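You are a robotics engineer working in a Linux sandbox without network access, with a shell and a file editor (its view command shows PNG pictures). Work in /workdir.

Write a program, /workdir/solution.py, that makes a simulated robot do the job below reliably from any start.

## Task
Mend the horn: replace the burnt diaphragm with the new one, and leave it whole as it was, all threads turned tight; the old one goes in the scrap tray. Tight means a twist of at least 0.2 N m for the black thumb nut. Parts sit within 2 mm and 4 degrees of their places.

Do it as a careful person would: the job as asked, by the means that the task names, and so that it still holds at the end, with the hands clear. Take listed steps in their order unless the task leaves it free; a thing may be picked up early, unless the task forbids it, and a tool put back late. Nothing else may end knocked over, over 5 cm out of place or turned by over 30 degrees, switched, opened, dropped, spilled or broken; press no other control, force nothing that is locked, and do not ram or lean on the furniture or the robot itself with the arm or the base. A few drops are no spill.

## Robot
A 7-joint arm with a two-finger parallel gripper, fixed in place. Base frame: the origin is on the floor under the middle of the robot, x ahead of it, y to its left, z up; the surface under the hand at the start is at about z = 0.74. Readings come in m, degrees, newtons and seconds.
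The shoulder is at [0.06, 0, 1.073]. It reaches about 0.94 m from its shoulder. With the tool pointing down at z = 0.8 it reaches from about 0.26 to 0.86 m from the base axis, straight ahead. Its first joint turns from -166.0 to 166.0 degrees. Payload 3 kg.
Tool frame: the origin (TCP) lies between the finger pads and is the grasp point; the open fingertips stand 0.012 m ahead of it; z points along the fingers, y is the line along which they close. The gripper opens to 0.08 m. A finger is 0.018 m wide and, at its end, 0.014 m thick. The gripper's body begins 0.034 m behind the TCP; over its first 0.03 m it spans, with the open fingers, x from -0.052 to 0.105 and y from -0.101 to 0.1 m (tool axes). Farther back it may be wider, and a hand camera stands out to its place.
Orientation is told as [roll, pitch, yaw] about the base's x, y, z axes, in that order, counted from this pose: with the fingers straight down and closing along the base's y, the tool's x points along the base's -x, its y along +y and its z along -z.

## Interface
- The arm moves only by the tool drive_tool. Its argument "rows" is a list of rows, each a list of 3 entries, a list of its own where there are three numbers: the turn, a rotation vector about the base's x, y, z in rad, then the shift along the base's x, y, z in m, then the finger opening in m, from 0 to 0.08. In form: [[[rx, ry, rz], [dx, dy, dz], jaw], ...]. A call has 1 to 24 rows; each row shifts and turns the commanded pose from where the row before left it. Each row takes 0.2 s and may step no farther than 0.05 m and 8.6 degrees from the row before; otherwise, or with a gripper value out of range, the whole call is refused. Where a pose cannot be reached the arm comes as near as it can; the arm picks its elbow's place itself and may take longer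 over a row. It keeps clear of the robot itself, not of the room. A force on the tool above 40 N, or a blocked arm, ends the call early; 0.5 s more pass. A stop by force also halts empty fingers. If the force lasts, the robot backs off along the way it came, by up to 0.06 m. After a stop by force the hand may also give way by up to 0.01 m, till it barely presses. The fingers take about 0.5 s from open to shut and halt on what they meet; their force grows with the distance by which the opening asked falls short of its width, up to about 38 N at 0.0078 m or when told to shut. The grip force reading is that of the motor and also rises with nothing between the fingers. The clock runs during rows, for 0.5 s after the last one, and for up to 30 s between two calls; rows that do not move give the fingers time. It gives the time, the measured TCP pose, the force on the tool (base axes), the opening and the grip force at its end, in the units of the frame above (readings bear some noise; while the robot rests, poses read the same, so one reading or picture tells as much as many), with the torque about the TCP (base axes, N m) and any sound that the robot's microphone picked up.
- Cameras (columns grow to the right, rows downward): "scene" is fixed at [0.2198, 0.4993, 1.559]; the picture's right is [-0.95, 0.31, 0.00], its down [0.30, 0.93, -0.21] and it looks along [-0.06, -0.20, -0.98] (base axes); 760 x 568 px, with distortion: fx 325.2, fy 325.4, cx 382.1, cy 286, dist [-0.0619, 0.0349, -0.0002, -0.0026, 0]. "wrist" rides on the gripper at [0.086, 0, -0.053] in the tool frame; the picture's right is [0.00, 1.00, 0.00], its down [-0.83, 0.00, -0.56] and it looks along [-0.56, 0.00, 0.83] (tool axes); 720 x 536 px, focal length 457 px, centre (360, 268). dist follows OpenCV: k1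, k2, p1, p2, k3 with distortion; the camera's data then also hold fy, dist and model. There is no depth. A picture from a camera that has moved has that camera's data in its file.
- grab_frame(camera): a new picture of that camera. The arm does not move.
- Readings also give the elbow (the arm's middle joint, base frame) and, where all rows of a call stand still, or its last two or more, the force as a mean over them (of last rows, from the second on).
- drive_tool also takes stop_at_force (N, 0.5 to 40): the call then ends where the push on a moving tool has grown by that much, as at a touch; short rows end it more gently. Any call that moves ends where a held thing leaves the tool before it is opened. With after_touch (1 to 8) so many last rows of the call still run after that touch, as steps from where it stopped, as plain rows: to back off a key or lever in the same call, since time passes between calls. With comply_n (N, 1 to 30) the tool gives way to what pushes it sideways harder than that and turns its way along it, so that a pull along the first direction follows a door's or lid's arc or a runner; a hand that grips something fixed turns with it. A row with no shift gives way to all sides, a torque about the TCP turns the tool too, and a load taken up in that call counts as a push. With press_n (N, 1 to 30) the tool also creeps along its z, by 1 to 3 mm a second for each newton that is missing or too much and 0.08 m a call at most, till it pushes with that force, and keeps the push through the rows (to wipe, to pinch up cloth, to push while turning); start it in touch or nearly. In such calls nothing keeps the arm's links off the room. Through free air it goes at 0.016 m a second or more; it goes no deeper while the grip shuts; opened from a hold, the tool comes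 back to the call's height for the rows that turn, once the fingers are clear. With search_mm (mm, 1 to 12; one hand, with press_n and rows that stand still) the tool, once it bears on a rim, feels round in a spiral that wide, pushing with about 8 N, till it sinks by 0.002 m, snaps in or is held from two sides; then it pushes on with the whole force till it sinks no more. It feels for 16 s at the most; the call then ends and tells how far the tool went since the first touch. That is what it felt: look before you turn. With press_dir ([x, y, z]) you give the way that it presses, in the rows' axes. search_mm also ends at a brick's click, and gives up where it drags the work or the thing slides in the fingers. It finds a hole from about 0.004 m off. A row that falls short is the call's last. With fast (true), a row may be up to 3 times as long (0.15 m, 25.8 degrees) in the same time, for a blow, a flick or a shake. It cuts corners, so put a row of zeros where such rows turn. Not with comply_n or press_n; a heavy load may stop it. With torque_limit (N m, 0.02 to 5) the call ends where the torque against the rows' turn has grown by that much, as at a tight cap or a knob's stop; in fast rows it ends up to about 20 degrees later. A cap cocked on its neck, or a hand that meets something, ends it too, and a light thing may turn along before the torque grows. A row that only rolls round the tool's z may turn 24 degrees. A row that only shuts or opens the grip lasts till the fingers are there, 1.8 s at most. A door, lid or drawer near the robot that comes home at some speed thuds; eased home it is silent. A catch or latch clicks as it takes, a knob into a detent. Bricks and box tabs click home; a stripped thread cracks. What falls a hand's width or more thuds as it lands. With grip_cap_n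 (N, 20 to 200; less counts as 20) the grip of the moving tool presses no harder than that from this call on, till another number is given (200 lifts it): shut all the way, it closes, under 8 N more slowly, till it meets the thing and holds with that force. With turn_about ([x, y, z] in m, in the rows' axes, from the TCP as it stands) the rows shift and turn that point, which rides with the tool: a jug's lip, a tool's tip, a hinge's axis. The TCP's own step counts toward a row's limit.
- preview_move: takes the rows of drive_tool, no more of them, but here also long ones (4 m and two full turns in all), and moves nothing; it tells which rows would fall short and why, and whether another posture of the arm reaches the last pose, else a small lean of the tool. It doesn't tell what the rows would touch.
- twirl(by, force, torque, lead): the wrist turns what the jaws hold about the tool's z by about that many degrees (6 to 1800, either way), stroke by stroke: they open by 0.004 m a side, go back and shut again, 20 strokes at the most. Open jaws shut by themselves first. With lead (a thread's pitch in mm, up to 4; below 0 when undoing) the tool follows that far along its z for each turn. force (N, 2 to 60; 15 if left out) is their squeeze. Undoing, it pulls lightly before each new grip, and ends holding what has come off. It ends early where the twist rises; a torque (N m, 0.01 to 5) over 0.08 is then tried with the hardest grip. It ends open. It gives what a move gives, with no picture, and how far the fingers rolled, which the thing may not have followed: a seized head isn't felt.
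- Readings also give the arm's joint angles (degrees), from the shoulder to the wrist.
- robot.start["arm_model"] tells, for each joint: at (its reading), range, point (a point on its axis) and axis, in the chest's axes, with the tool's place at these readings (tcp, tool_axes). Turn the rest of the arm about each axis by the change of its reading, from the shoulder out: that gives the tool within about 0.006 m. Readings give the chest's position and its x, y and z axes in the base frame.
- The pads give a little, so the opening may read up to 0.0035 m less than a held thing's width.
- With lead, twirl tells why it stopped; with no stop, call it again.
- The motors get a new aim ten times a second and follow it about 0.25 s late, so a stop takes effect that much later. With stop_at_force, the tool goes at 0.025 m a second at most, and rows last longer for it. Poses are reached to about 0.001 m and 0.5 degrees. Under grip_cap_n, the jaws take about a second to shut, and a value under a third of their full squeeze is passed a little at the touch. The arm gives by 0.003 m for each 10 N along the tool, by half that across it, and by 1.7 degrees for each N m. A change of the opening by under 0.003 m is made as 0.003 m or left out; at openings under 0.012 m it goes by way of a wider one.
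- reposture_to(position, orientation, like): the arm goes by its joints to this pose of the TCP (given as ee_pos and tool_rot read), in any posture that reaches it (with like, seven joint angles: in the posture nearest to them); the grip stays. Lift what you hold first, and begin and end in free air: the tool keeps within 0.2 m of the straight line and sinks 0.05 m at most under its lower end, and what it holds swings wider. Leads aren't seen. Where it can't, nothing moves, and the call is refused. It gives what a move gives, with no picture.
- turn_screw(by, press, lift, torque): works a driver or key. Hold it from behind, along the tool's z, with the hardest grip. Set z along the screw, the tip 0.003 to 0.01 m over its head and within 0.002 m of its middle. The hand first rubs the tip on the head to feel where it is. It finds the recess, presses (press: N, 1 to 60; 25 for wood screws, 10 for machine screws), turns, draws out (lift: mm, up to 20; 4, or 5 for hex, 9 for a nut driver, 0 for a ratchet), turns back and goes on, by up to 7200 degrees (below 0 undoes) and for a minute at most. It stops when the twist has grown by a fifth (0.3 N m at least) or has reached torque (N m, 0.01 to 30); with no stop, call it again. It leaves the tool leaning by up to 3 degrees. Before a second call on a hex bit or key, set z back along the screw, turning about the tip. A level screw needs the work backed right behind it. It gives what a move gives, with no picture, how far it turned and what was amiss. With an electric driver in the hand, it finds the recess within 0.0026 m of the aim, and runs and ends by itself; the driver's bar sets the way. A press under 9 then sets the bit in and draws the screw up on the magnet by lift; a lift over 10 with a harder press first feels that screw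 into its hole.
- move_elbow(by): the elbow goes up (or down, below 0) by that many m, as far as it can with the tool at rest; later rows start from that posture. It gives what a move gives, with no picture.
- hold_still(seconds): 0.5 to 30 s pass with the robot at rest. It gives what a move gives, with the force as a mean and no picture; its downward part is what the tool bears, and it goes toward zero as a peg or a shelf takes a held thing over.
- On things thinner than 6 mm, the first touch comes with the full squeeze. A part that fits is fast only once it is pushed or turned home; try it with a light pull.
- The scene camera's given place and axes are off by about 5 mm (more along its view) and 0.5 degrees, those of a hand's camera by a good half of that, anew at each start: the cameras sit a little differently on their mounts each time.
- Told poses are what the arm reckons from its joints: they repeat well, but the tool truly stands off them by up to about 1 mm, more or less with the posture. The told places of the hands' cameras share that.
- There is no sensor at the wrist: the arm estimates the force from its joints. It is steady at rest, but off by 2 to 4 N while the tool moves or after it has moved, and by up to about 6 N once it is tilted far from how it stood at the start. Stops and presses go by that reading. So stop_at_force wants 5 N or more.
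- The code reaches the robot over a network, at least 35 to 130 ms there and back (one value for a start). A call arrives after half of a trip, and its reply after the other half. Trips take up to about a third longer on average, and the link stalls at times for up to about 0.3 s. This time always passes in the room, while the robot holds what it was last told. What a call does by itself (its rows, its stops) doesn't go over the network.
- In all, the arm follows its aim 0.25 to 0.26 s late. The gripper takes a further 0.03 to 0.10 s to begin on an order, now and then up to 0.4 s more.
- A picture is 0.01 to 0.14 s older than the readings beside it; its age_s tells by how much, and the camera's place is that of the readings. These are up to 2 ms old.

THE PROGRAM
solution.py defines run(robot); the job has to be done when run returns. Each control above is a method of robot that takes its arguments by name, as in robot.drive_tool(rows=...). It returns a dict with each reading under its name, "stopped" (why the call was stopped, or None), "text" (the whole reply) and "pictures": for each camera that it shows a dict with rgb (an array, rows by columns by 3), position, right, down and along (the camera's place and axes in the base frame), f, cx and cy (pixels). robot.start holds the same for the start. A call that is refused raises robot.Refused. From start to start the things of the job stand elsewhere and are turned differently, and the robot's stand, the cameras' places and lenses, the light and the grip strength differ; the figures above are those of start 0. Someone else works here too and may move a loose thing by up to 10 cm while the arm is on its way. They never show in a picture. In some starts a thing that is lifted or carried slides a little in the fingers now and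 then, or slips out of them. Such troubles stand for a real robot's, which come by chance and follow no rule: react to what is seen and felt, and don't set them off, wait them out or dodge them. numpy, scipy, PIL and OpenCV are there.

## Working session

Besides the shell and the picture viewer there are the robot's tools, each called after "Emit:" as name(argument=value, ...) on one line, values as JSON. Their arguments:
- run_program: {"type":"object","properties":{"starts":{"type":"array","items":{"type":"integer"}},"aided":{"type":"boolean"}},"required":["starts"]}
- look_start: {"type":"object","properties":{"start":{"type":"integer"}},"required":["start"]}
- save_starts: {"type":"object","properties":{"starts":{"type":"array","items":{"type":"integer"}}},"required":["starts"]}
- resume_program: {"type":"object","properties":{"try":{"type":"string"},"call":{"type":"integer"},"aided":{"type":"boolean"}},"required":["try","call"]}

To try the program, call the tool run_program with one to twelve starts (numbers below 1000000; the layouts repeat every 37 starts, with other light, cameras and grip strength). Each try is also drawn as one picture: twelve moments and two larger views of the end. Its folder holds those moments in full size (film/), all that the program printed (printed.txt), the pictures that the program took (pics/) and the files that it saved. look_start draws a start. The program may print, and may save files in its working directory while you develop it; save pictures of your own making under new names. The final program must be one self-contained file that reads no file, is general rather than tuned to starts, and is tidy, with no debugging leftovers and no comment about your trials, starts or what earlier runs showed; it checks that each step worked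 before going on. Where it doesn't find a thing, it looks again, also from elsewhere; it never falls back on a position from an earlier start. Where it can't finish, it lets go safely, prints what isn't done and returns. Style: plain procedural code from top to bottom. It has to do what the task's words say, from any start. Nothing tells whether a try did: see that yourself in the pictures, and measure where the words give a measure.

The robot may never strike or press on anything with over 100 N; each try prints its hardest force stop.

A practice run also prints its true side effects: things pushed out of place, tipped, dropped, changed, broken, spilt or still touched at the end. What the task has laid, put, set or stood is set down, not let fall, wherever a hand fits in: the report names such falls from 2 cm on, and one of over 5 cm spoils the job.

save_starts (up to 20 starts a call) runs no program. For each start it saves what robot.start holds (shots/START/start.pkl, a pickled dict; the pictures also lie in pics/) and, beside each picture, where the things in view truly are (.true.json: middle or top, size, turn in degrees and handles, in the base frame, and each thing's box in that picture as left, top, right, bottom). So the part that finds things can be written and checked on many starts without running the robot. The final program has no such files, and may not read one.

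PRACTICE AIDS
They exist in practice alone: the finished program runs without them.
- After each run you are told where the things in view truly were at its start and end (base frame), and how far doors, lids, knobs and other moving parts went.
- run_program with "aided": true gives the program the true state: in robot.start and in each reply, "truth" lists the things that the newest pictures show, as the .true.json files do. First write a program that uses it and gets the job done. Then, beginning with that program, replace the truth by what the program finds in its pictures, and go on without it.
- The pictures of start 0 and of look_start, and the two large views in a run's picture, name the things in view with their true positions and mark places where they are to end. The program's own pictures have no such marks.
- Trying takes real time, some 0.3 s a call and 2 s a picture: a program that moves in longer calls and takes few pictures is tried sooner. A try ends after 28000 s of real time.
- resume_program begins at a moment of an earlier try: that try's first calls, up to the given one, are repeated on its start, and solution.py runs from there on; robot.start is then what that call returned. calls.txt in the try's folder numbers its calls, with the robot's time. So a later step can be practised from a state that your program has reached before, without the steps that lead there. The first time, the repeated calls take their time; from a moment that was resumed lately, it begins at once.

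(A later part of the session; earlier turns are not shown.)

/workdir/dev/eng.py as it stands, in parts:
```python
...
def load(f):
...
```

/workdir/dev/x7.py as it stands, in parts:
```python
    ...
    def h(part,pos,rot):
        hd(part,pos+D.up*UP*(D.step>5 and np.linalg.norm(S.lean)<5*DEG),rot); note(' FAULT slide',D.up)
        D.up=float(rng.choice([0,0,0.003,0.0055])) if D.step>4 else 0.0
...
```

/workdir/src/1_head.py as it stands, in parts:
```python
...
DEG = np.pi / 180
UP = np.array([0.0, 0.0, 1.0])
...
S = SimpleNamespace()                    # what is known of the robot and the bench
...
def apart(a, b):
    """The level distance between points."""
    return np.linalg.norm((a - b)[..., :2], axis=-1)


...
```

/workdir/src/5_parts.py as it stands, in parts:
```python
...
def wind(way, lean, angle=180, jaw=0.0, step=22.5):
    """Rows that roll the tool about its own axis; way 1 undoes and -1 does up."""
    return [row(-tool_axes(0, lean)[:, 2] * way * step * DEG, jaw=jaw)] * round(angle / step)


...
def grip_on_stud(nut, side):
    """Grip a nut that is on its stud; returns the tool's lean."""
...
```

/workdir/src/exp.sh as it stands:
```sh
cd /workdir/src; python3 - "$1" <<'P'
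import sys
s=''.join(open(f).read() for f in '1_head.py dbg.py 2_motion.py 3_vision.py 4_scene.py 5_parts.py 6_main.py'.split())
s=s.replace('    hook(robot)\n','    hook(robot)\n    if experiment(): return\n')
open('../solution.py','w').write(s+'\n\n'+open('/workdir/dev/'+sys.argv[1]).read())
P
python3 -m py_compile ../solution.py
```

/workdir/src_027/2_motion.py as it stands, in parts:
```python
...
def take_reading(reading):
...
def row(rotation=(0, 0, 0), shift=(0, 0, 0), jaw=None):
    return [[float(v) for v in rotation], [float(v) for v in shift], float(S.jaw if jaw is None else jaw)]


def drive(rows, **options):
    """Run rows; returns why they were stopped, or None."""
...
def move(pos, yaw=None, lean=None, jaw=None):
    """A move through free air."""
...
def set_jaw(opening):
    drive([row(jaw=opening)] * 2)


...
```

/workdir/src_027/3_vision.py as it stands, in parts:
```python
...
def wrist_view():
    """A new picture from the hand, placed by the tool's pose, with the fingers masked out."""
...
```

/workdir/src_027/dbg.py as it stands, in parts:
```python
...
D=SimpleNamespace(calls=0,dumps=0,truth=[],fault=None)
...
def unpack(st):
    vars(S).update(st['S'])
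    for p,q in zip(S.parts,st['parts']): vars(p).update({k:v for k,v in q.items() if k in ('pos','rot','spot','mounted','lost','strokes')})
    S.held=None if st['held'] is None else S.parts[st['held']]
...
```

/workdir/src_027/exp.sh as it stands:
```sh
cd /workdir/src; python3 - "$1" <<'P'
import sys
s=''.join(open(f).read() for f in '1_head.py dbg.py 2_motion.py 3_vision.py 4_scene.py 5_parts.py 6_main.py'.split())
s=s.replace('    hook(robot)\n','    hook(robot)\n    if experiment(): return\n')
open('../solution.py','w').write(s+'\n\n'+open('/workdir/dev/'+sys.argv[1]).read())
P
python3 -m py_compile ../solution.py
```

```bash
cd /workdir; for d in runs/028_* runs/027_start153 runs/023_start8; do echo $d; grep -E '^(  tighten|twirl)' $d/log.txt | sed -E 's/ t[0-9.]+ p\[.*J\[[^]]*\]//' | awk '/^twirl/{printf "\n%s ", substr($0,1,150)} /tighten/{printf "%s ", $2} END{print ""}'; done
```

```text
runs/028_start176

twirl 381 the twist at the wrist rose to the torque asked for  
twirl 306 the twist at the wrist rose to the torque asked for  0.14 0.22 0.16 0.08 0.37 0.4 
twirl 182 the twist at the wrist rose to the torque asked for  0.01 0.26 -0.13 0.03 0.15 0.37 
twirl 192 the twist at the wrist rose to the torque asked for  0.2 0.29 0.22 0.22 0.4 0.13 
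runs/028_start201

twirl 720   
twirl 418   
twirl 61 the twist at the wrist rose to the torque asked for  0.3 0.04 0.42 0.43 0.46 0.3 
twirl 179 the twist at the wrist rose to the torque asked for  0 0.17 0.36 0.3 0.36 0.4 
twirl 188 the twist at the wrist rose to the torque asked for  0.23 0.4 0.33 0.36 0.32 0.21 
runs/028_start202

twirl 195 the twist at the wrist rose to the torque asked for  0.3 0.22 0.01 0.12 0.38 0.65 
twirl 720   
twirl 610   
twirl 452   
twirl 32 the twist at the wrist rose to the torque asked for  0.37 0.34 0.14 0.24 0.28 0.52 
twirl 188 the twist at the wrist rose to the torque asked for  0.36 0.49 0.65 0.74 0.51 0.29 
runs/028_start203

twirl 383 the twist at the wrist rose to the torque asked for  0.53 0.49 0.18 0.16 0.16 0.13 
twirl 423 the twist at the wrist rose to the torque asked for  0.12 0.37 0.3 0.44 0.42 0.04 
twirl 720   
twirl 145 the twist at the wrist rose to the torque asked for  0.4 0.16 0.11 0.01 0.24 0.23 
runs/027_start153

twirl 164 the twist at the wrist rose to the torque asked for  0.21 0.42 0.56 0.64 0.4 0.31 
twirl 188 the twist at the wrist rose to the torque asked for  0.19 0.27 0.23 0.3 0.54 0.45 
twirl 180 the twist at the wrist rose to the torque asked for  0.27 0.14 0.16 0.39 0.62 0.42 
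runs/023_start8

twirl 181 the twist at the wrist rose to the torque asked for  -0.08 0.17 0.54 0.52 0.39 0.26 
twirl 188 the twist at the wrist rose to the torque asked for  -0.11 0.34 0.12 0.4 0.38 0.28 
twirl 363 the twist at the wrist rose to the torque asked for  0.28 0.48 0.35 0.07 0.01 0.04 
```

View /workdir/runs/028_start176/film.png

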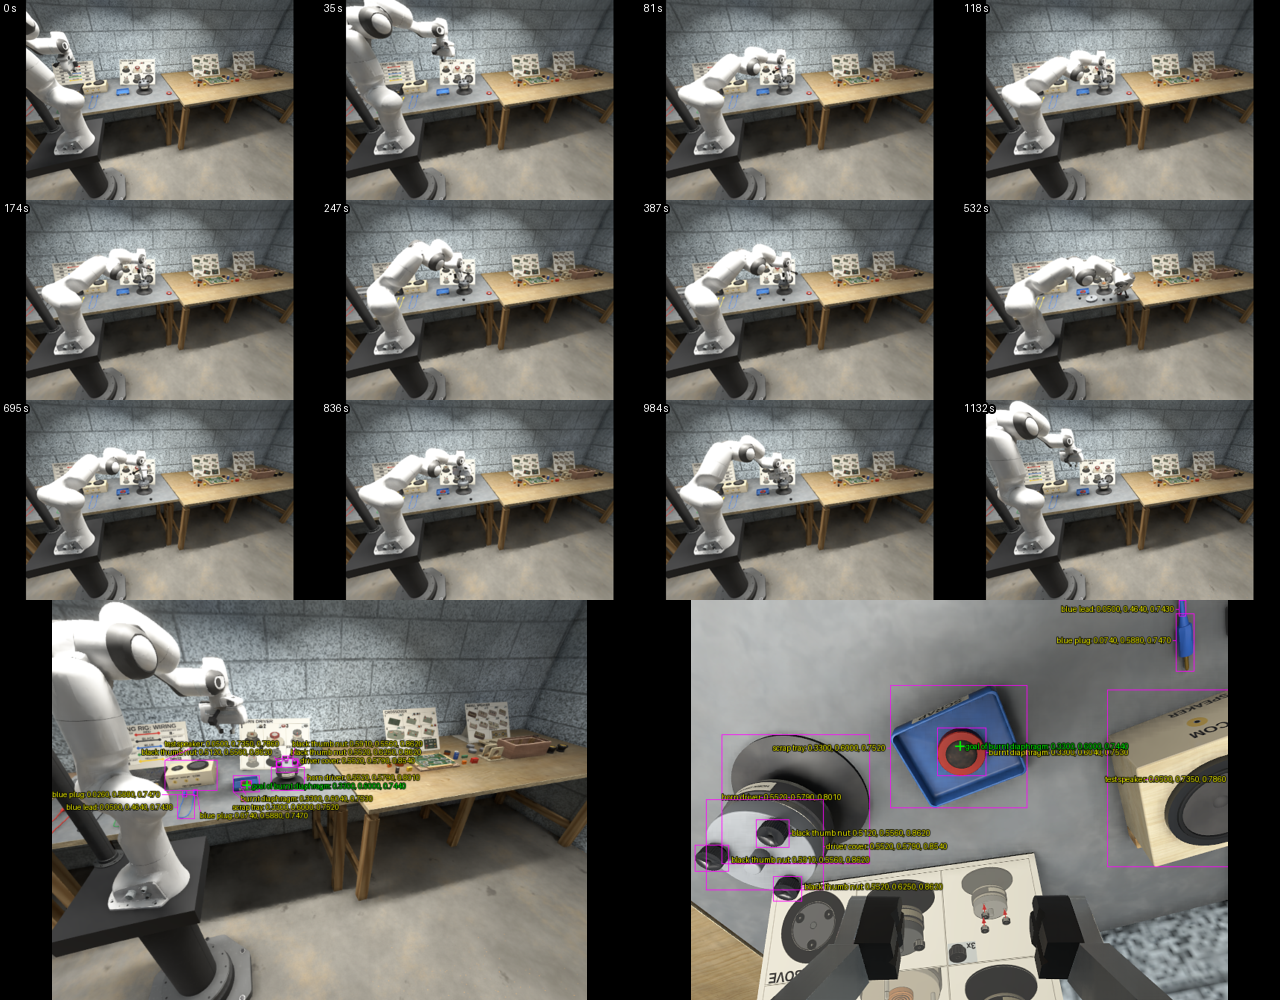

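```bash
cd /workdir; cat > dev/t23.py <<'E'
import re,glob,sys,numpy as np
for d in sorted(sum([glob.glob('/workdir/runs/'+p) for p in sys.argv[1:]],[])):
    L=open(d+'/log.txt').read().split('\n'); out=[]
    idx=[i for i,l in enumerate(L) if l.startswith('  tighten')]
    for k in range(0,len(idx),6):
        I=idx[k:k+6]; T=[float(L[i].split()[1]) for i in I]
        tz=lambda l: float(re.search(r' T\[(.*?)\]',l).group(1).split(',')[2])
        before=[tz(l) for l in L[I[0]-8:I[0]-1] if ' T[' in l][-3:]
        after=[tz(l) for l in L[I[-1]+1:I[-1]+3] if ' T[' in l]
        g=re.search(r' g(\d+)',L[I[-1]-1]).group(1)
        def nuts(l): return [(np.array(eval(m.group(1))),int(m.group(2))) for m in re.finditer(r'nut(\[.*?\]) y(-?\d+)',l)]
        p=np.array(eval(re.search(r' p(\[.*?\])',L[I[-1]-1]).group(1)))
        def yaw(rng):
            for j in rng:
                if 'truth' in L[j]:
                    N=nuts(L[j]); h=re.search(r'horn\[.*?\] y(-?\d+)',L[j])
                    return min(N,key=lambda n:np.linalg.norm(n[0]-p))[1],int(h.group(1)) if h else 0
        try:
            a=yaw(range(I[0],I[0]-30,-1)); b=yaw(range(I[-1],I[-1]+10)); dy='nut%d horn%d'%((b[0]-a[0]+180)%360-180,b[1]-a[1])
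        except Exception as e: dy='?'
        out.append('g%s pre%.2f mean%.2f post%.2f %s'%(g,np.mean(before),np.mean(T[1:]),np.mean(after),dy))
    print(d[-12:],' | '.join(out))
E
python3 dev/t23.py '017_*' '023_*' '024_*' '027_*' '028_*'; grep -n -A3 -B3 'twirl 418' runs/028_start201/log.txt | cut -c1-260; grep -n twirl runs/028_start201/calls.txt | cut -c1-400 | head
```

```text
s/017_start0 g38 pre-0.04 mean-0.02 post-0.24 nut-13 horn0 | g38 pre-0.01 mean0.30 post-0.08 nut-17 horn0 | g38 pre-0.22 mean0.02 post-0.12 nut-11 horn0
/017_start13 g38 pre0.01 mean0.10 post-0.10 nut-6 horn0
/017_start15 
/017_start16 g41 pre0.30 mean0.37 post0.04 nut-15 horn0 | g40 pre0.05 mean0.40 post0.21 nut-18 horn0 | g40 pre0.32 mean0.35 post-0.04 nut-13 horn0
/017_start20 g45 pre-0.13 mean0.25 post0.03 nut-15 horn0 | g45 pre0.01 mean0.38 post0.11 nut-16 horn-1 | g44 pre0.09 mean0.27 post0.07 nut-15 horn0
/017_start28 g50 pre-0.03 mean0.36 post-0.06 nut-20 horn0 | g49 pre-0.04 mean0.26 post-0.02 nut-17 horn0 | g49 pre-0.04 mean0.11 post-0.04 nut-10 horn0
/017_start29 g42 pre0.22 mean0.50 post0.05 nut-15 horn0 | g42 pre0.19 mean0.42 post0.11 nut-15 horn0 | g42 pre-0.00 mean0.23 post-0.07 nut-14 horn0
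/017_start32 g39 pre0.29 mean0.58 post0.08 nut-14 horn0 | g39 pre0.23 mean0.38 post0.11 nut-16 horn0 | g39 pre-0.02 mean0.40 post0.00 nut-13 horn0
/017_start35 g41 pre0.06 mean0.38 post0.14 nut-15 horn0 | g41 pre0.08 mean0.37 post0.02 nut-15 horn0 | g41 pre0.15 mean0.49 post0.05 nut-15 horn0
s/017_start4 
s/017_start5 g51 pre-0.03 mean0.31 post0.03 nut-6 horn0 | g50 pre-0.10 mean0.16 post-0.03 nut-2 horn0 | g51 pre0.01 mean0.02 post-0.17 nut-8 horn0
s/017_start8 
/023_start13 g38 pre-0.01 mean0.23 post-0.09 nut-11 horn0 | g38 pre-0.01 mean0.28 post-0.05 nut-9 horn0 | g38 pre0.07 mean0.38 post-0.04 nut-15 horn0
/023_start15 g45 pre-0.09 mean0.20 post0.03 nut-12 horn0 | g45 pre0.05 mean0.28 post-0.06 nut-15 horn0 | g45 pre-0.07 mean0.23 post-0.06 nut-17 horn0
s/023_start4 g52 pre-0.05 mean0.31 post0.11 nut-18 horn0 | g52 pre0.12 mean0.33 post0.01 nut-22 horn0 | g52 pre0.08 mean0.23 post-0.05 nut-16 horn0
s/023_start8 g52 pre-0.07 mean0.38 post-0.09 nut-13 horn0 | g51 pre-0.05 mean0.30 post-0.04 nut-20 horn0 | g51 pre0.01 mean0.19 post-0.02 nut-13 horn0
024_start101 g46 pre0.05 mean0.42 post-0.07 nut-17 horn0
024_start102 g42 pre0.09 mean0.26 post-0.03 nut-14 horn0 | g42 pre-0.05 mean0.26 post-0.04 nut-12 horn0 | g42 pre0.22 mean0.40 post-0.06 nut-12 horn0
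024_start103 g46 pre0.12 mean0.49 post0.21 nut-10 horn0 | g46 pre0.17 mean0.49 post0.19 nut-18 horn0 | g46 pre0.20 mean0.23 post0.15 nut-7 horn0
024_start104 g37 pre0.12 mean0.32 post0.02 nut-10 horn1 | g37 pre0.06 mean0.51 post0.01 nut-10 horn0 | g37 pre0.23 mean0.41 post0.08 nut-12 horn0
027_start153 g40 pre0.15 mean0.47 post0.01 nut-15 horn0 | g40 pre0.10 mean0.36 post0.04 nut-15 horn0 | g40 pre0.09 mean0.35 post0.03 nut-13 horn0
027_start156 g40 pre0.11 mean0.22 post0.10 nut-8 horn0 | g40 pre0.17 mean0.25 post-0.01 nut-2 horn0 | g40 pre-0.05 mean0.26 post-0.02 nut-12 horn0
027_start170 
027_start176 
028_start176 g40 pre0.03 mean0.25 post-0.11 nut-16 horn0 | g40 pre-0.13 mean0.14 post-0.06 nut-15 horn0 | g40 pre-0.10 mean0.25 post-0.07 nut-14 horn0
028_start201 g43 pre0.04 mean0.33 post0.04 nut-12 horn0 | g43 pre0.02 mean0.32 post0.14 nut-17 horn0 | g43 pre-0.07 mean0.32 post0.04 nut-16 horn0
028_start202 g43 pre0.02 mean0.28 post0.07 nut-12 horn0 | g43 pre0.23 mean0.30 post0.07 nut-11 horn0 | g43 pre0.21 mean0.54 post0.14 nut-19 horn0
028_start203 g48 pre0.09 mean0.22 post0.02 nut-13 horn0 | g47 pre-0.01 mean0.31 post0.07 nut-15 horn0 | g47 pre0.02 mean0.15 post-0.02 nut-8 horn0
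733-   drive 21 {} t781.1 p[0.4629, 0.5537, 0.8695] r[0.2, 0.0, 8.6] F[-6.2, 0.5, 0.3] T[-0.03, -0.25, 0.06] w0.0248 g43 J[62, 37, -10, 95, 8, 47, 40]  
734-   drive 9 {} t783.9 p[0.4652, 0.5532, 0.8707] r[0.1, 0.0, -170.7] F[-1.6, 0.3, -1.0] T[0.0, -0.08, 0.01] w0.0356 g0 J[33, 40, 23, 93, -20, 50, -124]  
735-twirl 720 t841.4 p[0.4616, 0.554, 0.8703] r[0.0, 0.0, -4.5] F[-0.6, 1.1, -0.5] T[-0.09, -0.07, 0.04] w0.0389 g0 J[52, 37, 2, 95, -1, 47, 59]  
736:twirl 418 t901.6 p[0.4634, 0.5544, 0.8703] r[0.0, -0.2, 112.9] F[-0.8, 0.4, 0.4] T[-0.11, -0.06, 0.04] w0.0389 g0 J[33, 40, 24, 94, -20, 49, -47]  
737-twirl 61 t925.1 p[0.4633, 0.5536, 0.8706] r[0.0, -0.3, 45.3] F[-2.1, 1.3, 0.2] T[-0.02, -0.18, 0.02] w0.0389 g0 J[43, 37, 12, 95, -10, 47, 14] the twist at the wrist rose to the torque asked for 
738-   drive 3 {} t926.2 p[0.4632, 0.5536, 0.9202] r[0.0, -0.3, 45.3] F[-1.4, 0.7, -0.6] T[-0.09, -0.04, 0.08] w0.0389 g0 J[42, 33, 13, 94, -9, 52, 14]  
739-   drive 2 {} t927.1 p[0.4639, 0.5539, 0.9259] r[0.0, -0.3, 45.3] F[-0.3, 0.4, -0.8] T[-0.03, 0.02, 0.05] w0.0389 g0 J[42, 33, 13, 94, -9, 53, 14]  
415:415 841.4 s twirl
416:416 901.6 s twirl
417:417 925.1 s twirl
471:471 1056.4 s twirl
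568:568 1249.6 s twirl
```

```bash
cd /workdir; grep -l -E 'twirl|torque' dev/*.py; for f in dev/x1.py dev/x2.py dev/x3.py dev/x6.py; do echo "#### $f"; head -40 $f; done; ls runs | tr '\n' ' '; grep -h -i -E 'twirl|torque asked' runs/00*/printed.txt runs/01[0-6]*/printed.txt | cut -c1-260 | head -40
```

```text
dev/key.py
#### dev/x1.py
def truth_of(name,near):
    T=[t for t in D.truth if t['name']==name]
    return min(T,key=lambda t:apart(np.array(t['centre']),near)) if T else None
def experiment():
    attempt(survey)
    note('==','surveyed')
    spot=np.array([0.32,0.42,S.bench]); yaw=bearing(spot)
    # how low the tilted hand gets
    for pitch in (-30,-40,-50,50,60,70):
        y=yaw+(0 if pitch<0 else 180*DEG)
        try:
            y=180*DEG*(pitch>0); move(at_height(S.pos,S.bench+0.25),lean=NO_LEAN); move(spot+0.25*UP,y); raise_elbow()
            travel(spot+0.10*UP,y,pitched(y,pitch*DEG),jaw=0.03)
            t=feel_to(spot+0.008*UP,5)
            note('PITCH',pitch,t,(S.pos[2]-S.bench)*1e3,S.reading)
            move(spot+0.15*UP)
        except Trouble as e: note('PITCH',pitch,e)
    move(spot+0.2*UP,yaw,NO_LEAN); raise_elbow()
    attempt(take_off,S.nuts[0])
    note('==','nut parked')
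    return True
#### dev/x2.py
def truth_of(name,near):
    T=[t for t in D.truth if t['name']==name]
    return min(T,key=lambda t:apart(np.array(t['centre']),near)) if T else None
def views_of(point):
    for side in (0,80,160): look_at(point+0.008*UP,0.28,bearing(point)+side*DEG)
    look_at(point+0.05*heading(1),0.36,bearing(point),10*DEG)
def grab(part,yaw,pitch):
    lean=pitched(yaw,pitch); pos=grip_point(part,yaw,pitch)
    travel(pos+0.05*UP,yaw,lean,part.opening); raise_elbow(); wrist_view()
    close_on(part,pos,yaw,lean,0.04); hold(part,part.pos,part.rot); feel_to(pos+0.012*UP,15)
def put(part,point,yaw,pitch):
    tilt=pitch-held_pitch()
    carry_over(point,yaw,tilt); pos,lean=pose_to_put(point,yaw,tilt); move(pos+0.025*UP,yaw,lean)
    t=feel_to(pos-0.008*UP); note('TOUCH',t,(S.pos-pos)*1e3,tilt/DEG); let_go()
    views_of(point)
    T=truth_of({'t':'black thumb nut','n':'diaphragm'}[part.name[0]],point); note('RESULT',T)
    sg=np.sign(tilt); part.rot=turn(pitched(yaw,sg*T['tilt']*DEG)); h=0.008 if part.name[0]=='t' else 0.009
    part.pos=np.array(T['centre'])-h*part.rot[:,2]; part.pos[2]=S.bench-extent(part,part.rot)[0]; part.lost=False
def experiment():
    unpack(pickle.load(open('/workdir/runs/019_start5/state_73.pkl','rb'))); D.calls=73
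    for part,spot,yaw in ((S.nuts[0],np.array([0.20,0.43,S.bench]),165*DEG),(S.new,np.array([0.36,0.38,S.bench]),165*DEG)):
      try:
        pick_up(part); set_down([(0,spot)])
        for k in range(2):
            grab(part,yaw,50*DEG); put(part,spot,yaw if part is not S.new else yaw-70*DEG,-32*DEG if part is not S.new else -38*DEG)
            note('==','side' if k==0 else 'inverted')
            if part is S.new: yaw-=70*DEG
      except Trouble as e: note('TROUBLE',e); back_off()
    return True
#### dev/x3.py
def grab(part,yaw,pitch):
    lean=pitched(yaw,pitch); pos=grip_point(part,yaw,pitch)
    travel(pos+0.05*UP,yaw,lean,part.opening); raise_elbow(); note('SEEN',see_part(part,wrist_view())); pos=grip_point(part,yaw,pitch)
    close_on(part,pos,yaw,lean,0.045); hold(part,part.pos,part.rot); feel_to(pos+0.012*UP,15)
def put(part,point,yaw,pitch):
    tilt=pitch-held_pitch()
    carry_over(point,yaw,tilt); pos,lean=pose_to_put(point,yaw,tilt); move(pos+0.025*UP,yaw,lean)
    t=feel_to(pos-0.008*UP); note('TOUCH',t,(S.pos-pos)*1e3,tilt/DEG); let_go()
    search_part(part); note('RESULT',part.pos,part.rot[:,2])
def experiment():
    unpack(pickle.load(open('/workdir/runs/019_start5/state_73.pkl','rb'))); D.calls=73
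    part=S.new; spot=np.array([0.20,0.43,S.bench]); yaw=165*DEG
    try:
        pick_up(S.nuts[0]); set_down([(0,np.array([0.66,0.33,S.bench]))])
        pick_up(part); set_down([(0,spot)])
        grab(part,yaw,50*DEG); put(part,spot,yaw,-40*DEG)
        note('==','side')
        grab(part,yaw,54*DEG); put(part,spot,yaw,-32*DEG)
        note('==','inverted')
        park(part)
        note('==','righted')
    except Trouble as e: note('TROUBLE',e); back_off()
    return True
#### dev/x6.py
def experiment():
    unpack(pickle.load(open('/workdir/runs/025_start133/state_36.pkl','rb'))); S.jaw=0.0
    part=S.new; search_part(part)
    for press in (0.0015,0.003,0.005):
        start=part.pos; shift=-0.03*heading(bearing(start)+40*DEG)
        way=plan_hand(part,0.0,ways_to_draw(part),shift)
        note(" draw", part.name, part.pos, shift, (way.yaw - bearing(part.pos)) / DEG, way.pitch / DEG, way.cost)
        lean = pitched(way.yaw, way.pitch)
        travel(way.pos + 0.04 * UP, way.yaw, lean, 0.06)
        see_part(part, wrist_view())
        pos = way.pos + part.pos - start
        set_jaw(0.0)
        line_up(pos + 0.012 * UP, way.yaw, lean)
        feel_to(pos - 0.004 * UP, 5)
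        note("  touch", (S.pos - pos) * 1e3)
        drive([row(shift=-press*UP),row(),row(),row()])
        wrist_view()
        drive([row(shift=shift / 20)] * 5+[row()]*3)
        wrist_view()
        drive([row(shift=shift / 20)] * 5+[row()]*3)
        wrist_view()
        move(S.pos+0.03*UP,jaw=0.06)
        see_part(part, wrist_view())
    return True
002_start1 004_start11 005_start11 006_start11 007_start11 008_start0 008_start20 008_start22 008_start3 008_start32 008_start8 009_start11 010_start11 011_start11 012_start11 013_start0 013_start11 013_start22 013_start4 014_start1 014_start10 014_start12 014_start15 014_start2 014_start22 014_start24 014_start28 014_start32 014_start35 014_start5 014_start7 015_start11 015_start22 015_start3 015_start5 016_start11 016_start22 016_start3 016_start5 017_start0 017_start13 017_start15 017_start16 017_start20 017_start28 017_start29 017_start32 017_start35 017_start4 017_start5 017_start8 018_start5 019_start5 020_start5 021_start5 022_start5 023_start13 023_start15 023_start4 023_start8 024_start101 024_start102 024_start103 024_start104 025_start116 025_start119 025_start120 025_start133 026_start133 027_start153 027_start156 027_start170 027_start176 028_start176 028_start201 028_start202 028_start203 --- twirl
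--- twirl
--- twirl
--- twirl
--- twirl time: 186.6 | ee_pos: [0.378, 0.4506, 0.8802] | tool_rot: [-0.2, 0.7, -78.7] | contact_force: [-0.4, -0.8, -2.4] | ft_torque: [-0.05, -0.14, -0.23] | gripper_width: 0.0249 | finger_force: 19.9 | joint angles: [-6.4, 35.7, 61.9, 124.4, -44.5, 46.2, -1
--- twirl time: 271.4 | ee_pos: [0.4166, 0.5202, 0.8726] | tool_rot: [-0.1, -0.2, -79.5] | contact_force: [-0.5, 0.7, -2.4] | mean force: [-0.47, 0.81, -2.44] | ft_torque: [-0.15, 0.12, 0.01] | gripper_width: 0.039 | finger_force: 0.0 | joint angles: [4.9, 48.
--- twirl time: 343.0 | ee_pos: [0.4163, 0.5205, 0.8755] | tool_rot: [0.2, 0.4, -79.2] | contact_force: [-1.9, -0.5, -2.4] | mean force: [-1.8, -0.6, -2.32] | ft_torque: [0.02, -0.2, -0.04] | gripper_width: 0.039 | finger_force: 0.1 | joint angles: [6.2, 45.5,
--- twirl time: 428.1 | ee_pos: [0.4567, 0.4522, 0.8719] | tool_rot: [0.4, 0.1, -89.3] | contact_force: [-1.3, 1.3, -1.6] | mean force: [-1.31, 1.23, -1.45] | ft_torque: [-0.12, -0.11, 0.03] | gripper_width: 0.0391 | finger_force: 0.2 | joint angles: [0.0, 38.
--- twirl time: 500.0 | ee_pos: [0.4566, 0.4514, 0.8744] | tool_rot: [-0.7, 0.6, -88.8] | contact_force: [-1.0, 1.4, -3.3] | mean force: [-0.99, 1.39, -3.34] | ft_torque: [-0.11, -0.2, -0.18] | gripper_width: 0.0391 | finger_force: 0.2 | joint angles: [-3.1, 4
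--- twirl time: 532.4 | ee_pos: [0.4161, 0.5216, 0.8751] | tool_rot: [-0.1, 0.3, 179.6] | contact_force: [1.1, 1.3, -2.7] | mean force: [1.11, 1.1, -2.68] | ft_torque: [0.04, -0.03, 0.04] | gripper_width: 0.0 | finger_force: 27.5 | joint angles: [43.1, 29.3, 1
--- twirl time: 625.1 | ee_pos: [0.3771, 0.4517, 0.8725] | tool_rot: [0.0, 0.0, -80.6] | contact_force: [-1.9, -0.1, -3.1] | mean force: [-1.58, 0.02, -3.08] | ft_torque: [-0.01, -0.34, 0.04] | gripper_width: 0.0399 | finger_force: 0.0 | joint angles: [94.2, 2
--- twirl time: 686.5 | ee_pos: [0.3772, 0.4509, 0.8709] | tool_rot: [-0.2, -0.4, -81.4] | contact_force: [-1.4, 0.7, -2.4] | mean force: [-1.13, 0.38, -2.19] | ft_torque: [-0.32, -0.25, 0.13] | gripper_width: 0.0388 | finger_force: 0.1 | joint angles: [96.0, 
--- twirl time: 717.3 | ee_pos: [0.3773, 0.4513, 0.8707] | tool_rot: [0.1, 0.3, 60.1] | contact_force: [-1.1, 0.2, -3.9] | mean force: [-1.17, 0.29, -3.82] | ft_torque: [-0.08, -0.21, -0.09] | gripper_width: 0.0388 | finger_force: 0.0 | joint angles: [61.6, 18
--- twirl time: 18.1 | ee_pos: [0.4434, 0.4245, 0.8699] | tool_rot: [0.0, 0.1, -148.9] | contact_force: [0.1, -1.3, 0.6] | mean force: [0.11, -1.34, 0.6] | ft_torque: [0.13, -0.08, 0.05] | gripper_width: 0.0399 | finger_force: 0.0 | joint angles: [28.4, 22.4, 
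--- twirl 0.25 time: 33.2 | ee_pos: [0.4439, 0.4247, 0.8698] | tool_rot: [0.0, 0.4, 160.4] | contact_force: [1.8, 0.4, 0.2] | mean force: [1.93, 0.31, 0.11] | ft_torque: [-0.02, -0.04, 0.02] | gripper_width: 0.0389 | finger_force: 0.0 | joint angles: [33.2, 21
--- twirl 0.35 time: 45.0 | ee_pos: [0.4436, 0.4249, 0.8696] | tool_rot: [0.0, 0.4, 151.9] | contact_force: [0.2, 0.1, 0.6] | mean force: [0.63, 0.29, 0.48] | ft_torque: [0.1, -0.19, 0.16] | gripper_width: 0.0389 | finger_force: 0.0 | joint angles: [34.2, 21.8
--- twirl 0.50 time: 66.0 | ee_pos: [0.4447, 0.4246, 0.8698] | tool_rot: [0.0, -0.4, -27.4] | contact_force: [0.3, -0.5, 0.5] | mean force: [-0.08, -0.47, 0.06] | ft_torque: [0.1, -0.18, -0.13] | gripper_width: 0.0389 | finger_force: 0.1 | joint angles: [62.0,
--- twirl 0.70 time: 96.8 | ee_pos: [0.4426, 0.4244, 0.8697] | tool_rot: [-0.5, -0.2, -27.6] | contact_force: [0.6, -1.5, 0.2] | mean force: [0.81, -0.9, 0.57] | ft_torque: [0.22, 0.04, 0.0] | gripper_width: 0.0389 | finger_force: 0.0 | joint angles: [57.7, 21
--- twirl 1.00 time: 124.9 | ee_pos: [0.4424, 0.4244, 0.8709] | tool_rot: [-0.7, -0.3, -27.8] | contact_force: [0.5, -0.4, 0.6] | mean force: [0.39, -0.63, 1.02] | ft_torque: [0.18, -0.05, -0.16] | gripper_width: 0.0389 | finger_force: 0.1 | joint angles: [62.
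--- twirl 1.50 time: 152.8 | ee_pos: [0.4428, 0.4244, 0.8706] | tool_rot: [-0.8, -0.5, -28.4] | contact_force: [1.3, -0.1, -0.2] | mean force: [1.22, -0.38, 0.05] | ft_torque: [0.17, 0.04, -0.08] | gripper_width: 0.0389 | finger_force: 0.0 | joint angles: [63.
twirl 188 t601.2 p[0.4165, 0.5199, 0.8693] r[0.0, -0.3, 58.7] F[-1.3, 1.6, -2.1] T[-0.16, -0.07, -0.18] w0.0390 g0 J[51, 29, 3, 109, -2, 41, -1] the twist at the wrist rose to the torque asked for 
twirl 632 t780.1 p[0.3772, 0.4513, 0.8722] r[0.0, -0.2, 79.4] F[0.2, 0.4, -1.1] T[-0.15, -0.14, 0.04] w0.0395 g0 J[80, 20, -25, 126, 14, 35, -34] the twist at the wrist rose to the torque asked for 
twirl 180 t913.9 p[0.4586, 0.4521, 0.8703] r[0.3, 0.4, 98.3] F[-2.0, 0.9, -3.8] T[-0.02, -0.24, 0.01] w0.0388 g0 J[57, 25, -8, 115, 5, 39, -53] the twist at the wrist rose to the torque asked for 
twirl 450 t633.6 p[0.557, 0.6349, 0.8718] r[-0.9, -1.7, 89.5] F[-0.4, 2.2, -1.2] T[-0.33, -0.16, 0.09] w0.0385 g0 J[45, 66, 14, 43, -13, 69, -33] the twist at the wrist rose to the torque asked for 
twirl 241 t784.4 p[0.4956, 0.5831, 0.8694] r[-0.1, 0.6, 45.4] F[1.4, -0.6, 0.5] T[0.07, 0.25, 0.12] w0.0388 g0 J[49, 45, 4, 80, -3, 54, 9] the twist at the wrist rose to the torque asked for 
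twirl 356 t937.6 p[0.5708, 0.5565, 0.8705] r[-0.2, -0.2, 46.7] F[-0.6, 0.6, 1.2] T[-0.16, -0.01, 0.13] w0.0385 g0 J[44, 50, 4, 71, -4, 58, 2] the twist at the wrist rose to the torque asked for 
twirl 181 t570.5 p[0.5357, 0.5821, 0.8706] r[0.1, 0.3, 57.4] F[1.6, 0.8, 0.5] T[-0.14, 0.23, -0.08] w0.0385 g0 J[53, 50, -3, 71, 3, 58, -8] the twist at the wrist rose to the torque asked for 
twirl 323 t730.6 p[0.4926, 0.5138, 0.8725] r[0.0, 0.3, -163.3] F[-0.9, 0.1, 1.2] T[0.04, 0.01, 0.05] w0.0389 g0 J[47, 34, 2, 98, -2, 46, -145] the twist at the wrist rose to the torque asked for 
twirl 483 t882.4 p[0.5735, 0.5139, 0.871] r[-0.1, -0.6, 53.1] F[-1.2, 1.2, -1.1] T[-0.15, 0.05, -0.01] w0.0396 g0 J[47, 44, -3, 82, 2, 52, -9] the twist at the wrist rose to the torque asked for 
```

```bash
cd /workdir; grep -l -e '--- twirl 0.25' runs/*/printed.txt; f=$(grep -l -e '--- twirl 0.25' runs/*/printed.txt | head -1); grep -n -A6 -e '--- twirl' $f | sed -E 's/\| joint angles.*chest axes: [^|]*//' | cut -c1-600 | head -70; grep -n 'state call' runs/028_start203/log.txt; grep -n -E 'twirl' runs/028_start203/calls.txt
```

```text
runs/013_start0/printed.txt
3:--- twirl time: 18.1 | ee_pos: [0.4434, 0.4245, 0.8699] | tool_rot: [0.0, 0.1, -148.9] | contact_force: [0.1, -1.3, 0.6] | mean force: [0.11, -1.34, 0.6] | ft_torque: [0.13, -0.08, 0.05] | gripper_width: 0.0399 | finger_force: 0.0 | joint angles: [28.4, 22.4, 19.4, 122.6, -12.3, 36.7, -154.8] | fingers rolled: -120.0 | strokes: 2
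4-     [([0.444, 0.425, 0.862], 106.0)] [([0.484, 0.447, 0.801], -1.0)]
5:--- twirl 0.25 time: 33.2 | ee_pos: [0.4439, 0.4247, 0.8698] | tool_rot: [0.0, 0.4, 160.4] | contact_force: [1.8, 0.4, 0.2] | mean force: [1.93, 0.31, 0.11] | ft_torque: [-0.02, -0.04, 0.02] | gripper_width: 0.0389 | finger_force: 0.0 | joint angles: [33.2, 21.9, 14.7, 122.6, -9.7, 36.4, -105.7] | fingers rolled: 87.0 | strokes: 3 | stopped: the twist at the wrist rose to the torque asked for
6-     [([0.444, 0.425, 0.862], -5.0)] [([0.484, 0.447, 0.801], -1.0)]
7:--- twirl 0.35 time: 45.0 | ee_pos: [0.4436, 0.4249, 0.8696] | tool_rot: [0.0, 0.4, 151.9] | contact_force: [0.2, 0.1, 0.6] | mean force: [0.63, 0.29, 0.48] | ft_torque: [0.1, -0.19, 0.16] | gripper_width: 0.0389 | finger_force: 0.0 | joint angles: [34.2, 21.8, 13.7, 122.6, -9.1, 36.4, -97.5] | fingers rolled: 1.0 | strokes: 2 | stopped: the twist at the wrist rose to the torque asked for
8-     [([0.444, 0.425, 0.862], -8.0)] [([0.484, 0.447, 0.801], -1.0)]
9:--- twirl 0.50 time: 66.0 | ee_pos: [0.4447, 0.4246, 0.8698] | tool_rot: [0.0, -0.4, -27.4] | contact_force: [0.3, -0.5, 0.5] | mean force: [-0.08, -0.47, 0.06] | ft_torque: [0.1, -0.18, -0.13] | gripper_width: 0.0389 | finger_force: 0.1 | joint angles: [62.0, 21.9, -14.0, 122.5, 8.0, 36.4, 69.8] | fingers rolled: 360.0 | strokes: 3
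10-     [([0.443, 0.425, 0.862], -12.0)] [([0.483, 0.447, 0.801], -1.0)]
11:--- twirl 0.70 time: 96.8 | ee_pos: [0.4426, 0.4244, 0.8697] | tool_rot: [-0.5, -0.2, -27.6] | contact_force: [0.6, -1.5, 0.2] | mean force: [0.81, -0.9, 0.57] | ft_torque: [0.22, 0.04, 0.0] | gripper_width: 0.0389 | finger_force: 0.0 | joint angles: [57.7, 21.4, -9.6, 122.5, 5.3, 36.8, 72.0] | fingers rolled: 360.0 | strokes: 3
12-     [([0.443, 0.425, 0.862], -13.0)] [([0.483, 0.447, 0.801], -1.0)]
13:--- twirl 1.00 time: 124.9 | ee_pos: [0.4424, 0.4244, 0.8709] | tool_rot: [-0.7, -0.3, -27.8] | contact_force: [0.5, -0.4, 0.6] | mean force: [0.39, -0.63, 1.02] | ft_torque: [0.18, -0.05, -0.16] | gripper_width: 0.0389 | finger_force: 0.1 | joint angles: [62.6, 21.8, -14.5, 122.3, 8.1, 37.4, 70.3] | fingers rolled: 360.0 | strokes: 3
14-     [([0.443, 0.424, 0.862], -15.0)] [([0.483, 0.447, 0.801], -1.0)]
15:--- twirl 1.50 time: 152.8 | ee_pos: [0.4428, 0.4244, 0.8706] | tool_rot: [-0.8, -0.5, -28.4] | contact_force: [1.3, -0.1, -0.2] | mean force: [1.22, -0.38, 0.05] | ft_torque: [0.17, 0.04, -0.08] | gripper_width: 0.0389 | finger_force: 0.0 | joint angles: [63.5, 22.0, -15.4, 122.2, 8.2, 37.5, 70.9] | fingers rolled: 360.0 | strokes: 3
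16-     [([0.442, 0.424, 0.862], -15.0)] [([0.483, 0.446, 0.801], -1.0)]
2: state call 0
62: state call 30
184: state call 98
260: state call 147
338: state call 198
384: state call 230
453: state call 265
489: state call 286
546: state call 323
627: state call 380
794: state call 484
1032: state call 622
357:357 749.3 s twirl
466:466 991.6 s twirl
605:605 1282.8 s twirl
606:606 1317.1 s twirl
```

```bash
cd /workdir; cat > dev/x8.py <<'E'
def nut_yaw():
    wrist_view()
    T=[t for t in D.truth if t['name']=='black thumb nut']
    t=min(T,key=lambda t:apart(np.array(t['centre']),S.pos)); return t['yaw'],t['centre'][2]
def experiment():
    st=pickle.load(open('/workdir/runs/028_start203/state_484.pkl','rb')); unpack(st); S.jaw=S.width
    nut=S.nuts[2]; nut.mounted=True
    print('after twirl',nut_yaw())
    def tighten(side,n,tag):
        move(S.pos + 0.05 * UP, jaw=nut.opening)
        lean = grip_on_stud(nut, side); out=[]; y0=S.yaw
        for _ in range(n):
            drive(wind(-1, lean, 2, step=2) + [row()] * 2)
            out.append('%.0f:%d/%.2f/%.1f'%((y0-S.yaw)/DEG,nut_yaw()[0],S.reading['ft_torque'][2],S.width*1e3))
        set_jaw(nut.opening); print(tag,' '.join(out),'released',nut_yaw(),S.reading['ft_torque'][2])
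    def undo(a):
        move(S.pos + 0.05 * UP, jaw=nut.opening)
        lean = grip_on_stud(nut, 45)
        drive(wind(1,lean,a,step=5)+[row()]); set_jaw(nut.opening); print('undone',nut_yaw())
    tighten(45,18,'first'); tighten(45,18,'second'); undo(50); tighten(90,45,'from loose')
    for tq in (0.1,0.2,0.3):
        undo(70)
        r=take_reading(S.robot.twirl(by=180, lead=1, force=20, torque=tq)); S.jaw=S.width
        print('twirl',tq,r['stopped'],nut_yaw())
    return True
E
sh src/exp.sh x8.py
```

```text
(no output)
```

Emit:
resume_program(try="028_start203", call=606, aided=true)

```text
start 203: the program crashed; ended at 1318 s after 2 calls; force stops 0; side effects: none; picture: runs/029_start203/film.png
truly, at the start (base frame, m): horn driver middle [0.486, 0.398, 0.801], turned 16.0 degrees; diaphragm middle [0.678, 0.348, 0.749], turned 49.0 degrees; driver cover middle [0.486, 0.398, 0.854], turned 16.0 degrees; black thumb nut middle [0.473, 0.442, 0.862], turned 16.0 degrees; black thumb nut middle [0.454, 0.365, 0.862], turned 16.0 degrees; black thumb nut middle [0.531, 0.387, 0.862], turned 16.0 degrees; scrap tray top [0.23, 0.55, 0.744], turned 0.0 degrees
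truly, at the end (base frame, m): horn driver middle [0.488, 0.397, 0.801], turned 15.0 degrees; driver cover middle [0.488, 0.397, 0.854], turned 16.0 degrees; black thumb nut middle [0.475, 0.441, 0.862], turned 128.0 degrees; black thumb nut middle [0.455, 0.364, 0.862], turned 141.0 degrees; black thumb nut middle [0.532, 0.385, 0.862], turned 166.0 degrees; burnt diaphragm middle [0.23, 0.552, 0.753], turned 157.0 degrees; scrap tray top [0.23, 0.551, 0.744], turned 0.0 degrees; horn driver leaflet middle [0.487, 0.73, 0.873], turned -1.0 degrees; scrap tray middle [0.23, 0.551, 0.752], turned 0.0 degrees
after twirl (141.0, 0.862)
Traceback (most recent call last):
  File "solution.py", line 1543, in run
    if experiment(): return
       ~~~~~~~~~~^^
  File "solution.py", line 1584, in experiment
    tighten(45,18,'first'); tighten(45,18,'second'); undo(50); tighten(90,45,'from loose')
    ~~~~~~~^^^^^^^^^^^^^^^
  File "solution.py", line 1574, in tighten
    move(S.pos + 0.05 * UP, jaw=nut.opening)
    ~~~~^^^^^^^^^^^^^^^^^^^^^^^^^^^^^^^^^^^^
  File "solution.py", line 264, in move
    raise Trouble(f"the arm fell short: {stopped}")
<run_path>.Trouble: the arm fell short: None
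```

```bash
cd /workdir; sed -i 's/unpack(st); S.jaw=S.width/unpack(st); take_reading(S.robot.start); S.jaw=S.width/' dev/x8.py; sh src/exp.sh x8.py
```

```text
(no output)
```

Emit:
resume_program(try="028_start203", call=606, aided=true)

```text
start 203: the program ran to its end; ended at 1563 s after 260 calls; force stops 0; side effects: none; picture: runs/030_start203/film.png
truly, at the start (base frame, m): horn driver middle [0.486, 0.398, 0.801], turned 16.0 degrees; diaphragm middle [0.678, 0.348, 0.749], turned 49.0 degrees; driver cover middle [0.486, 0.398, 0.854], turned 16.0 degrees; black thumb nut middle [0.473, 0.442, 0.862], turned 16.0 degrees; black thumb nut middle [0.454, 0.365, 0.862], turned 16.0 degrees; black thumb nut middle [0.531, 0.387, 0.862], turned 16.0 degrees; scrap tray top [0.23, 0.55, 0.744], turned 0.0 degrees
truly, at the end (base frame, m): horn driver middle [0.488, 0.397, 0.801], turned 15.0 degrees; driver cover middle [0.488, 0.397, 0.854], turned 15.0 degrees; black thumb nut middle [0.476, 0.441, 0.862], turned 128.0 degrees; black thumb nut middle [0.455, 0.364, 0.862], turned 142.0 degrees; black thumb nut middle [0.532, 0.385, 0.863], turned -147.0 degrees; burnt diaphragm middle [0.23, 0.552, 0.753], turned 157.0 degrees; scrap tray top [0.23, 0.551, 0.744], turned 0.0 degrees; horn driver leaflet middle [0.487, 0.73, 0.873], turned -1.0 degrees; scrap tray middle [0.23, 0.551, 0.752], turned 0.0 degrees
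after twirl (166.0, 0.862)
first 1:164/0.45/24.8 3:163/0.43/24.8 5:162/0.17/25.0 7:162/0.33/25.0 10:161/0.32/25.1 11:161/0.23/25.1 14:161/0.37/25.1 15:161/0.01/25.1 18:161/0.00/25.0 20:161/0.02/25.0 22:161/-0.04/24.8 24:161/-0.13/24.6 26:161/0.14/24.6 28:161/0.23/24.6 29:160/0.25/24.6 31:160/0.50/24.6 33:159/0.51/24.6 35:158/0.55/24.6 released (158.0, 0.862) 0.03
second 2:158/0.16/24.6 3:157/0.30/24.6 5:157/0.42/24.6 7:156/0.45/24.6 9:155/0.36/24.6 11:155/0.35/24.8 14:155/0.30/25.0 15:155/0.42/25.0 18:154/0.37/25.1 19:154/0.29/25.1 22:154/0.33/25.1 24:154/0.30/25.1 26:154/0.31/25.0 28:154/0.22/25.0 30:154/0.14/24.6 32:154/0.08/24.6 34:154/0.06/24.6 35:154/0.36/24.6 released (154.0, 0.862) 0.05
undone (176.0, 0.862)
from loose 2:175/0.41/24.6 4:172/0.35/24.6 6:171/0.50/24.6 8:169/0.27/24.6 10:167/0.30/24.6 11:166/0.42/24.6 14:164/0.35/24.6 16:162/0.34/24.6 17:161/0.28/24.6 19:159/0.27/24.6 21:158/0.53/24.6 23:156/0.47/24.6 26:156/0.27/24.8 28:155/0.44/25.0 30:155/0.23/25.0 32:155/0.31/25.0 34:155/0.22/25.1 36:155/0.21/25.1 38:155/0.33/25.0 40:155/0.08/25.0 42:155/0.10/25.0 44:155/0.00/24.6 46:155/0.00/24.6 48:155/0.19/24.6 50:155/0.31/24.5 52:154/0.28/24.6 54:154/0.33/24.6 55:153/0.57/24.6 58:153/0.39/24.8 60:153/0.26/25.0 62:153/0.16/25.0 64:152/0.35/25.0 66:152/0.03/25.1 68:152/0.34/25.1 70:152/0.30/25.1 72:152/0.03/25.0 74:152/-0.02/25.0 76:152/0.11/24.8 78:152/0.03/24.6 80:152/-0.07/24.6 82:152/0.13/24.6 84:151/0.00/24.6 85:151/0.29/24.6 88:151/0.27/24.6 90:150/0.53/24.6 released (150.0, 0.862) 0.0
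undone (-164.0, 0.862)
twirl 0.1 the twist at the wrist rose to the torque asked for (-174.0, 0.862)
undone (-103.0, 0.862)
twirl 0.2 the twist at the wrist rose to the torque asked for (176.0, 0.862)
undone (-114.0, 0.862)
twirl 0.3 None (-147.0, 0.863)
```

```bash
cd /workdir; for d in runs/017_* runs/02[3478]_*; do grep -E '^(twirl|== tighten)' $d/log.txt | awk -v d=$d 'BEGIN{printf "%s", substr(d,6)} /^==/{printf " |"} /^twirl/{printf " %s%s", $2, ($0 ~ /torque asked/ ? "*" : ($0 ~ /\] +$/ ? "" : "?"))} END{print ""}'; done
```

```text
017_start0 | 188* | 179* | 180*
017_start13 | 194* | 720 720 720 720 720 720 720 720 720 720 720 720 720 720 720 720
017_start15
017_start16 | 188* | 179* | 366*
017_start20 | 198* | 181* | 191*
017_start28 | 187* | 181* | 562*
017_start29 | 166* | 182* | 2*
017_start32 | 179* | 179* | 179*
017_start35 | 179* | 166* | 240*
017_start4
017_start5 | 248* | 156* | 186*
017_start8
023_start13 | 188* | 543* | 180*
023_start15 | 249* | 253* | 720 60*
023_start4 | 179* | 179* | 556*
023_start8 | 181* | 188* | 363*
024_start101 | 356* |
024_start102 | 191* | 265* | 166*
024_start103 | 378* | 181* | 538*
024_start104 | 182* | 247* | 181*
027_start153 | 164* | 188* | 180*
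027_start156 | 191* | 246* | 191*
027_start170
027_start176 |
028_start176 | 381* 306* | 182* | 192*
028_start201 | 720 418 61* | 179* | 188*
028_start202 | 195* | 720 610 452 32* | 188*
028_start203 | 383* | 423* | 720 145*
```

```bash
cd /workdir; for d in runs/023_* runs/027_* runs/028_*; do echo $d; grep -B1 -E '^twirl' $d/log.txt | grep -v '^--' | sed -E 's/ T\[[^]]*\]//; s/the twist at the wrist rose to the//' | cut -c1-170 | grep -E -B1 -A1 'twirl (720|418|610|452)' ; done; for d in runs/017_* runs/02[347]_*; do grep -E '^twirl.*torque asked' $d/log.txt | sed -E 's/.* p\[[^,]*, [^,]*, ([^]]*)\].*/\1/' ; done | sort | tr '\n' ' '
```

```text
runs/023_start13
runs/023_start15
   drive 9 {} t981.1 p[0.6293, 0.5118, 0.8711] r[-0.4, 0.6, 177.7] F[-1.0, -0.3, -1.4] w0.0356 g0 J[26, 55, 23, 66, -22, 61, -125]  
twirl 720 t1026.5 p[0.6291, 0.512, 0.8711] r[0.3, -0.6, -2.4] F[-1.5, -1.6, -1.3] w0.0388 g0 J[42, 52, 0, 67, 0, 59, 44]  
twirl 60 t1059.0 p[0.6293, 0.5124, 0.8711] r[-0.1, -0.1, 81.9] F[-2.0, -0.5, -4.2] w0.0388 g0 J[32, 54, 14, 66, -13, 61, -34]  torque asked for 
runs/023_start4
runs/023_start8
runs/027_start153
runs/027_start156
runs/027_start170
runs/027_start176
runs/028_start176
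runs/028_start201
   drive 9 {} t783.9 p[0.4652, 0.5532, 0.8707] r[0.1, 0.0, -170.7] F[-1.6, 0.3, -1.0] w0.0356 g0 J[33, 40, 23, 93, -20, 50, -124]  
twirl 720 t841.4 p[0.4616, 0.554, 0.8703] r[0.0, 0.0, -4.5] F[-0.6, 1.1, -0.5] w0.0389 g0 J[52, 37, 2, 95, -1, 47, 59]  
twirl 418 t901.6 p[0.4634, 0.5544, 0.8703] r[0.0, -0.2, 112.9] F[-0.8, 0.4, 0.4] w0.0389 g0 J[33, 40, 24, 94, -20, 49, -47]  
twirl 61 t925.1 p[0.4633, 0.5536, 0.8706] r[0.0, -0.3, 45.3] F[-2.1, 1.3, 0.2] w0.0389 g0 J[43, 37, 12, 95, -10, 47, 14]  torque asked for 
runs/028_start202
   drive 9 {} t1296.6 p[0.457, 0.4623, 0.8744] r[-0.2, 0.0, -175.3] F[-0.1, -0.1, -0.7] w0.0364 g0 J[28, 27, 21, 114, -14, 40, -125]  
twirl 720 t1362.3 p[0.4567, 0.462, 0.8757] r[-0.1, -0.2, 159.0] F[-1.1, 0.6, -0.4] w0.0392 g0 J[78, 29, -30, 113, 22, 42, -124]  
twirl 610 t1422.3 p[0.4554, 0.4614, 0.8769] r[-0.5, 0.0, -101.1] F[-0.4, 0.7, -1.8] w0.0396 g0 J[104, 46, -61, 110, 51, 55, 118]  
twirl 452 t1484.6 p[0.4552, 0.4623, 0.877] r[0.4, 0.0, 43.8] F[0.8, -0.3, -1.0] w0.0384 g0 J[44, 25, 4, 114, -2, 40, 7]  
twirl 32 t1498.9 p[0.455, 0.462, 0.8769] r[0.2, 0.0, 68.3] F[0.5, -0.2, -1.2] w0.0386 g0 J[39, 25, 9, 114, -6, 40, -14]  torque asked for 
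runs/028_start203
   drive 9 {} t1234.9 p[0.5308, 0.3876, 0.8705] r[0.2, 0.2, 174.4] F[-0.3, -0.2, 0.9] w0.0365 g0 J[24, 27, 16, 114, -11, 40, -127]  
twirl 720 t1282.8 p[0.5321, 0.3866, 0.8693] r[0.0, -0.5, -6.7] F[-0.7, -0.6, -0.8] w0.0397 g0 J[47, 26, -8, 114, 5, 39, 42]  
twirl 145 t1317.1 p[0.5315, 0.3867, 0.8692] r[0.0, -0.2, 87.8] F[-0.4, 0.2, 0.2] w0.0397 g0 J[34, 26, 4, 114, -3, 39, -46]  torque asked for 
0.8667 0.8675 0.8682 0.8688 0.8689 0.869 0.8691 0.8692 0.8693 0.8693 0.8693 0.8694 0.8695 0.8696 0.8696 0.8697 0.8698 0.8698 0.8698 0.8698 0.8699 0.8699 0.87 0.8701 0.8702 0.8702 0.8703 0.8704 0.8704 0.8706 0.8707 0.8707 0.8707 0.8708 0.8708 0.8708 0.8708 0.8709 0.871 0.8711 0.8711 0.8711 0.8711 0.8712 0.8713 0.8716 0.8716 0.8716 0.8717 0.8719 0.8722 0.8729 0.8733 
```

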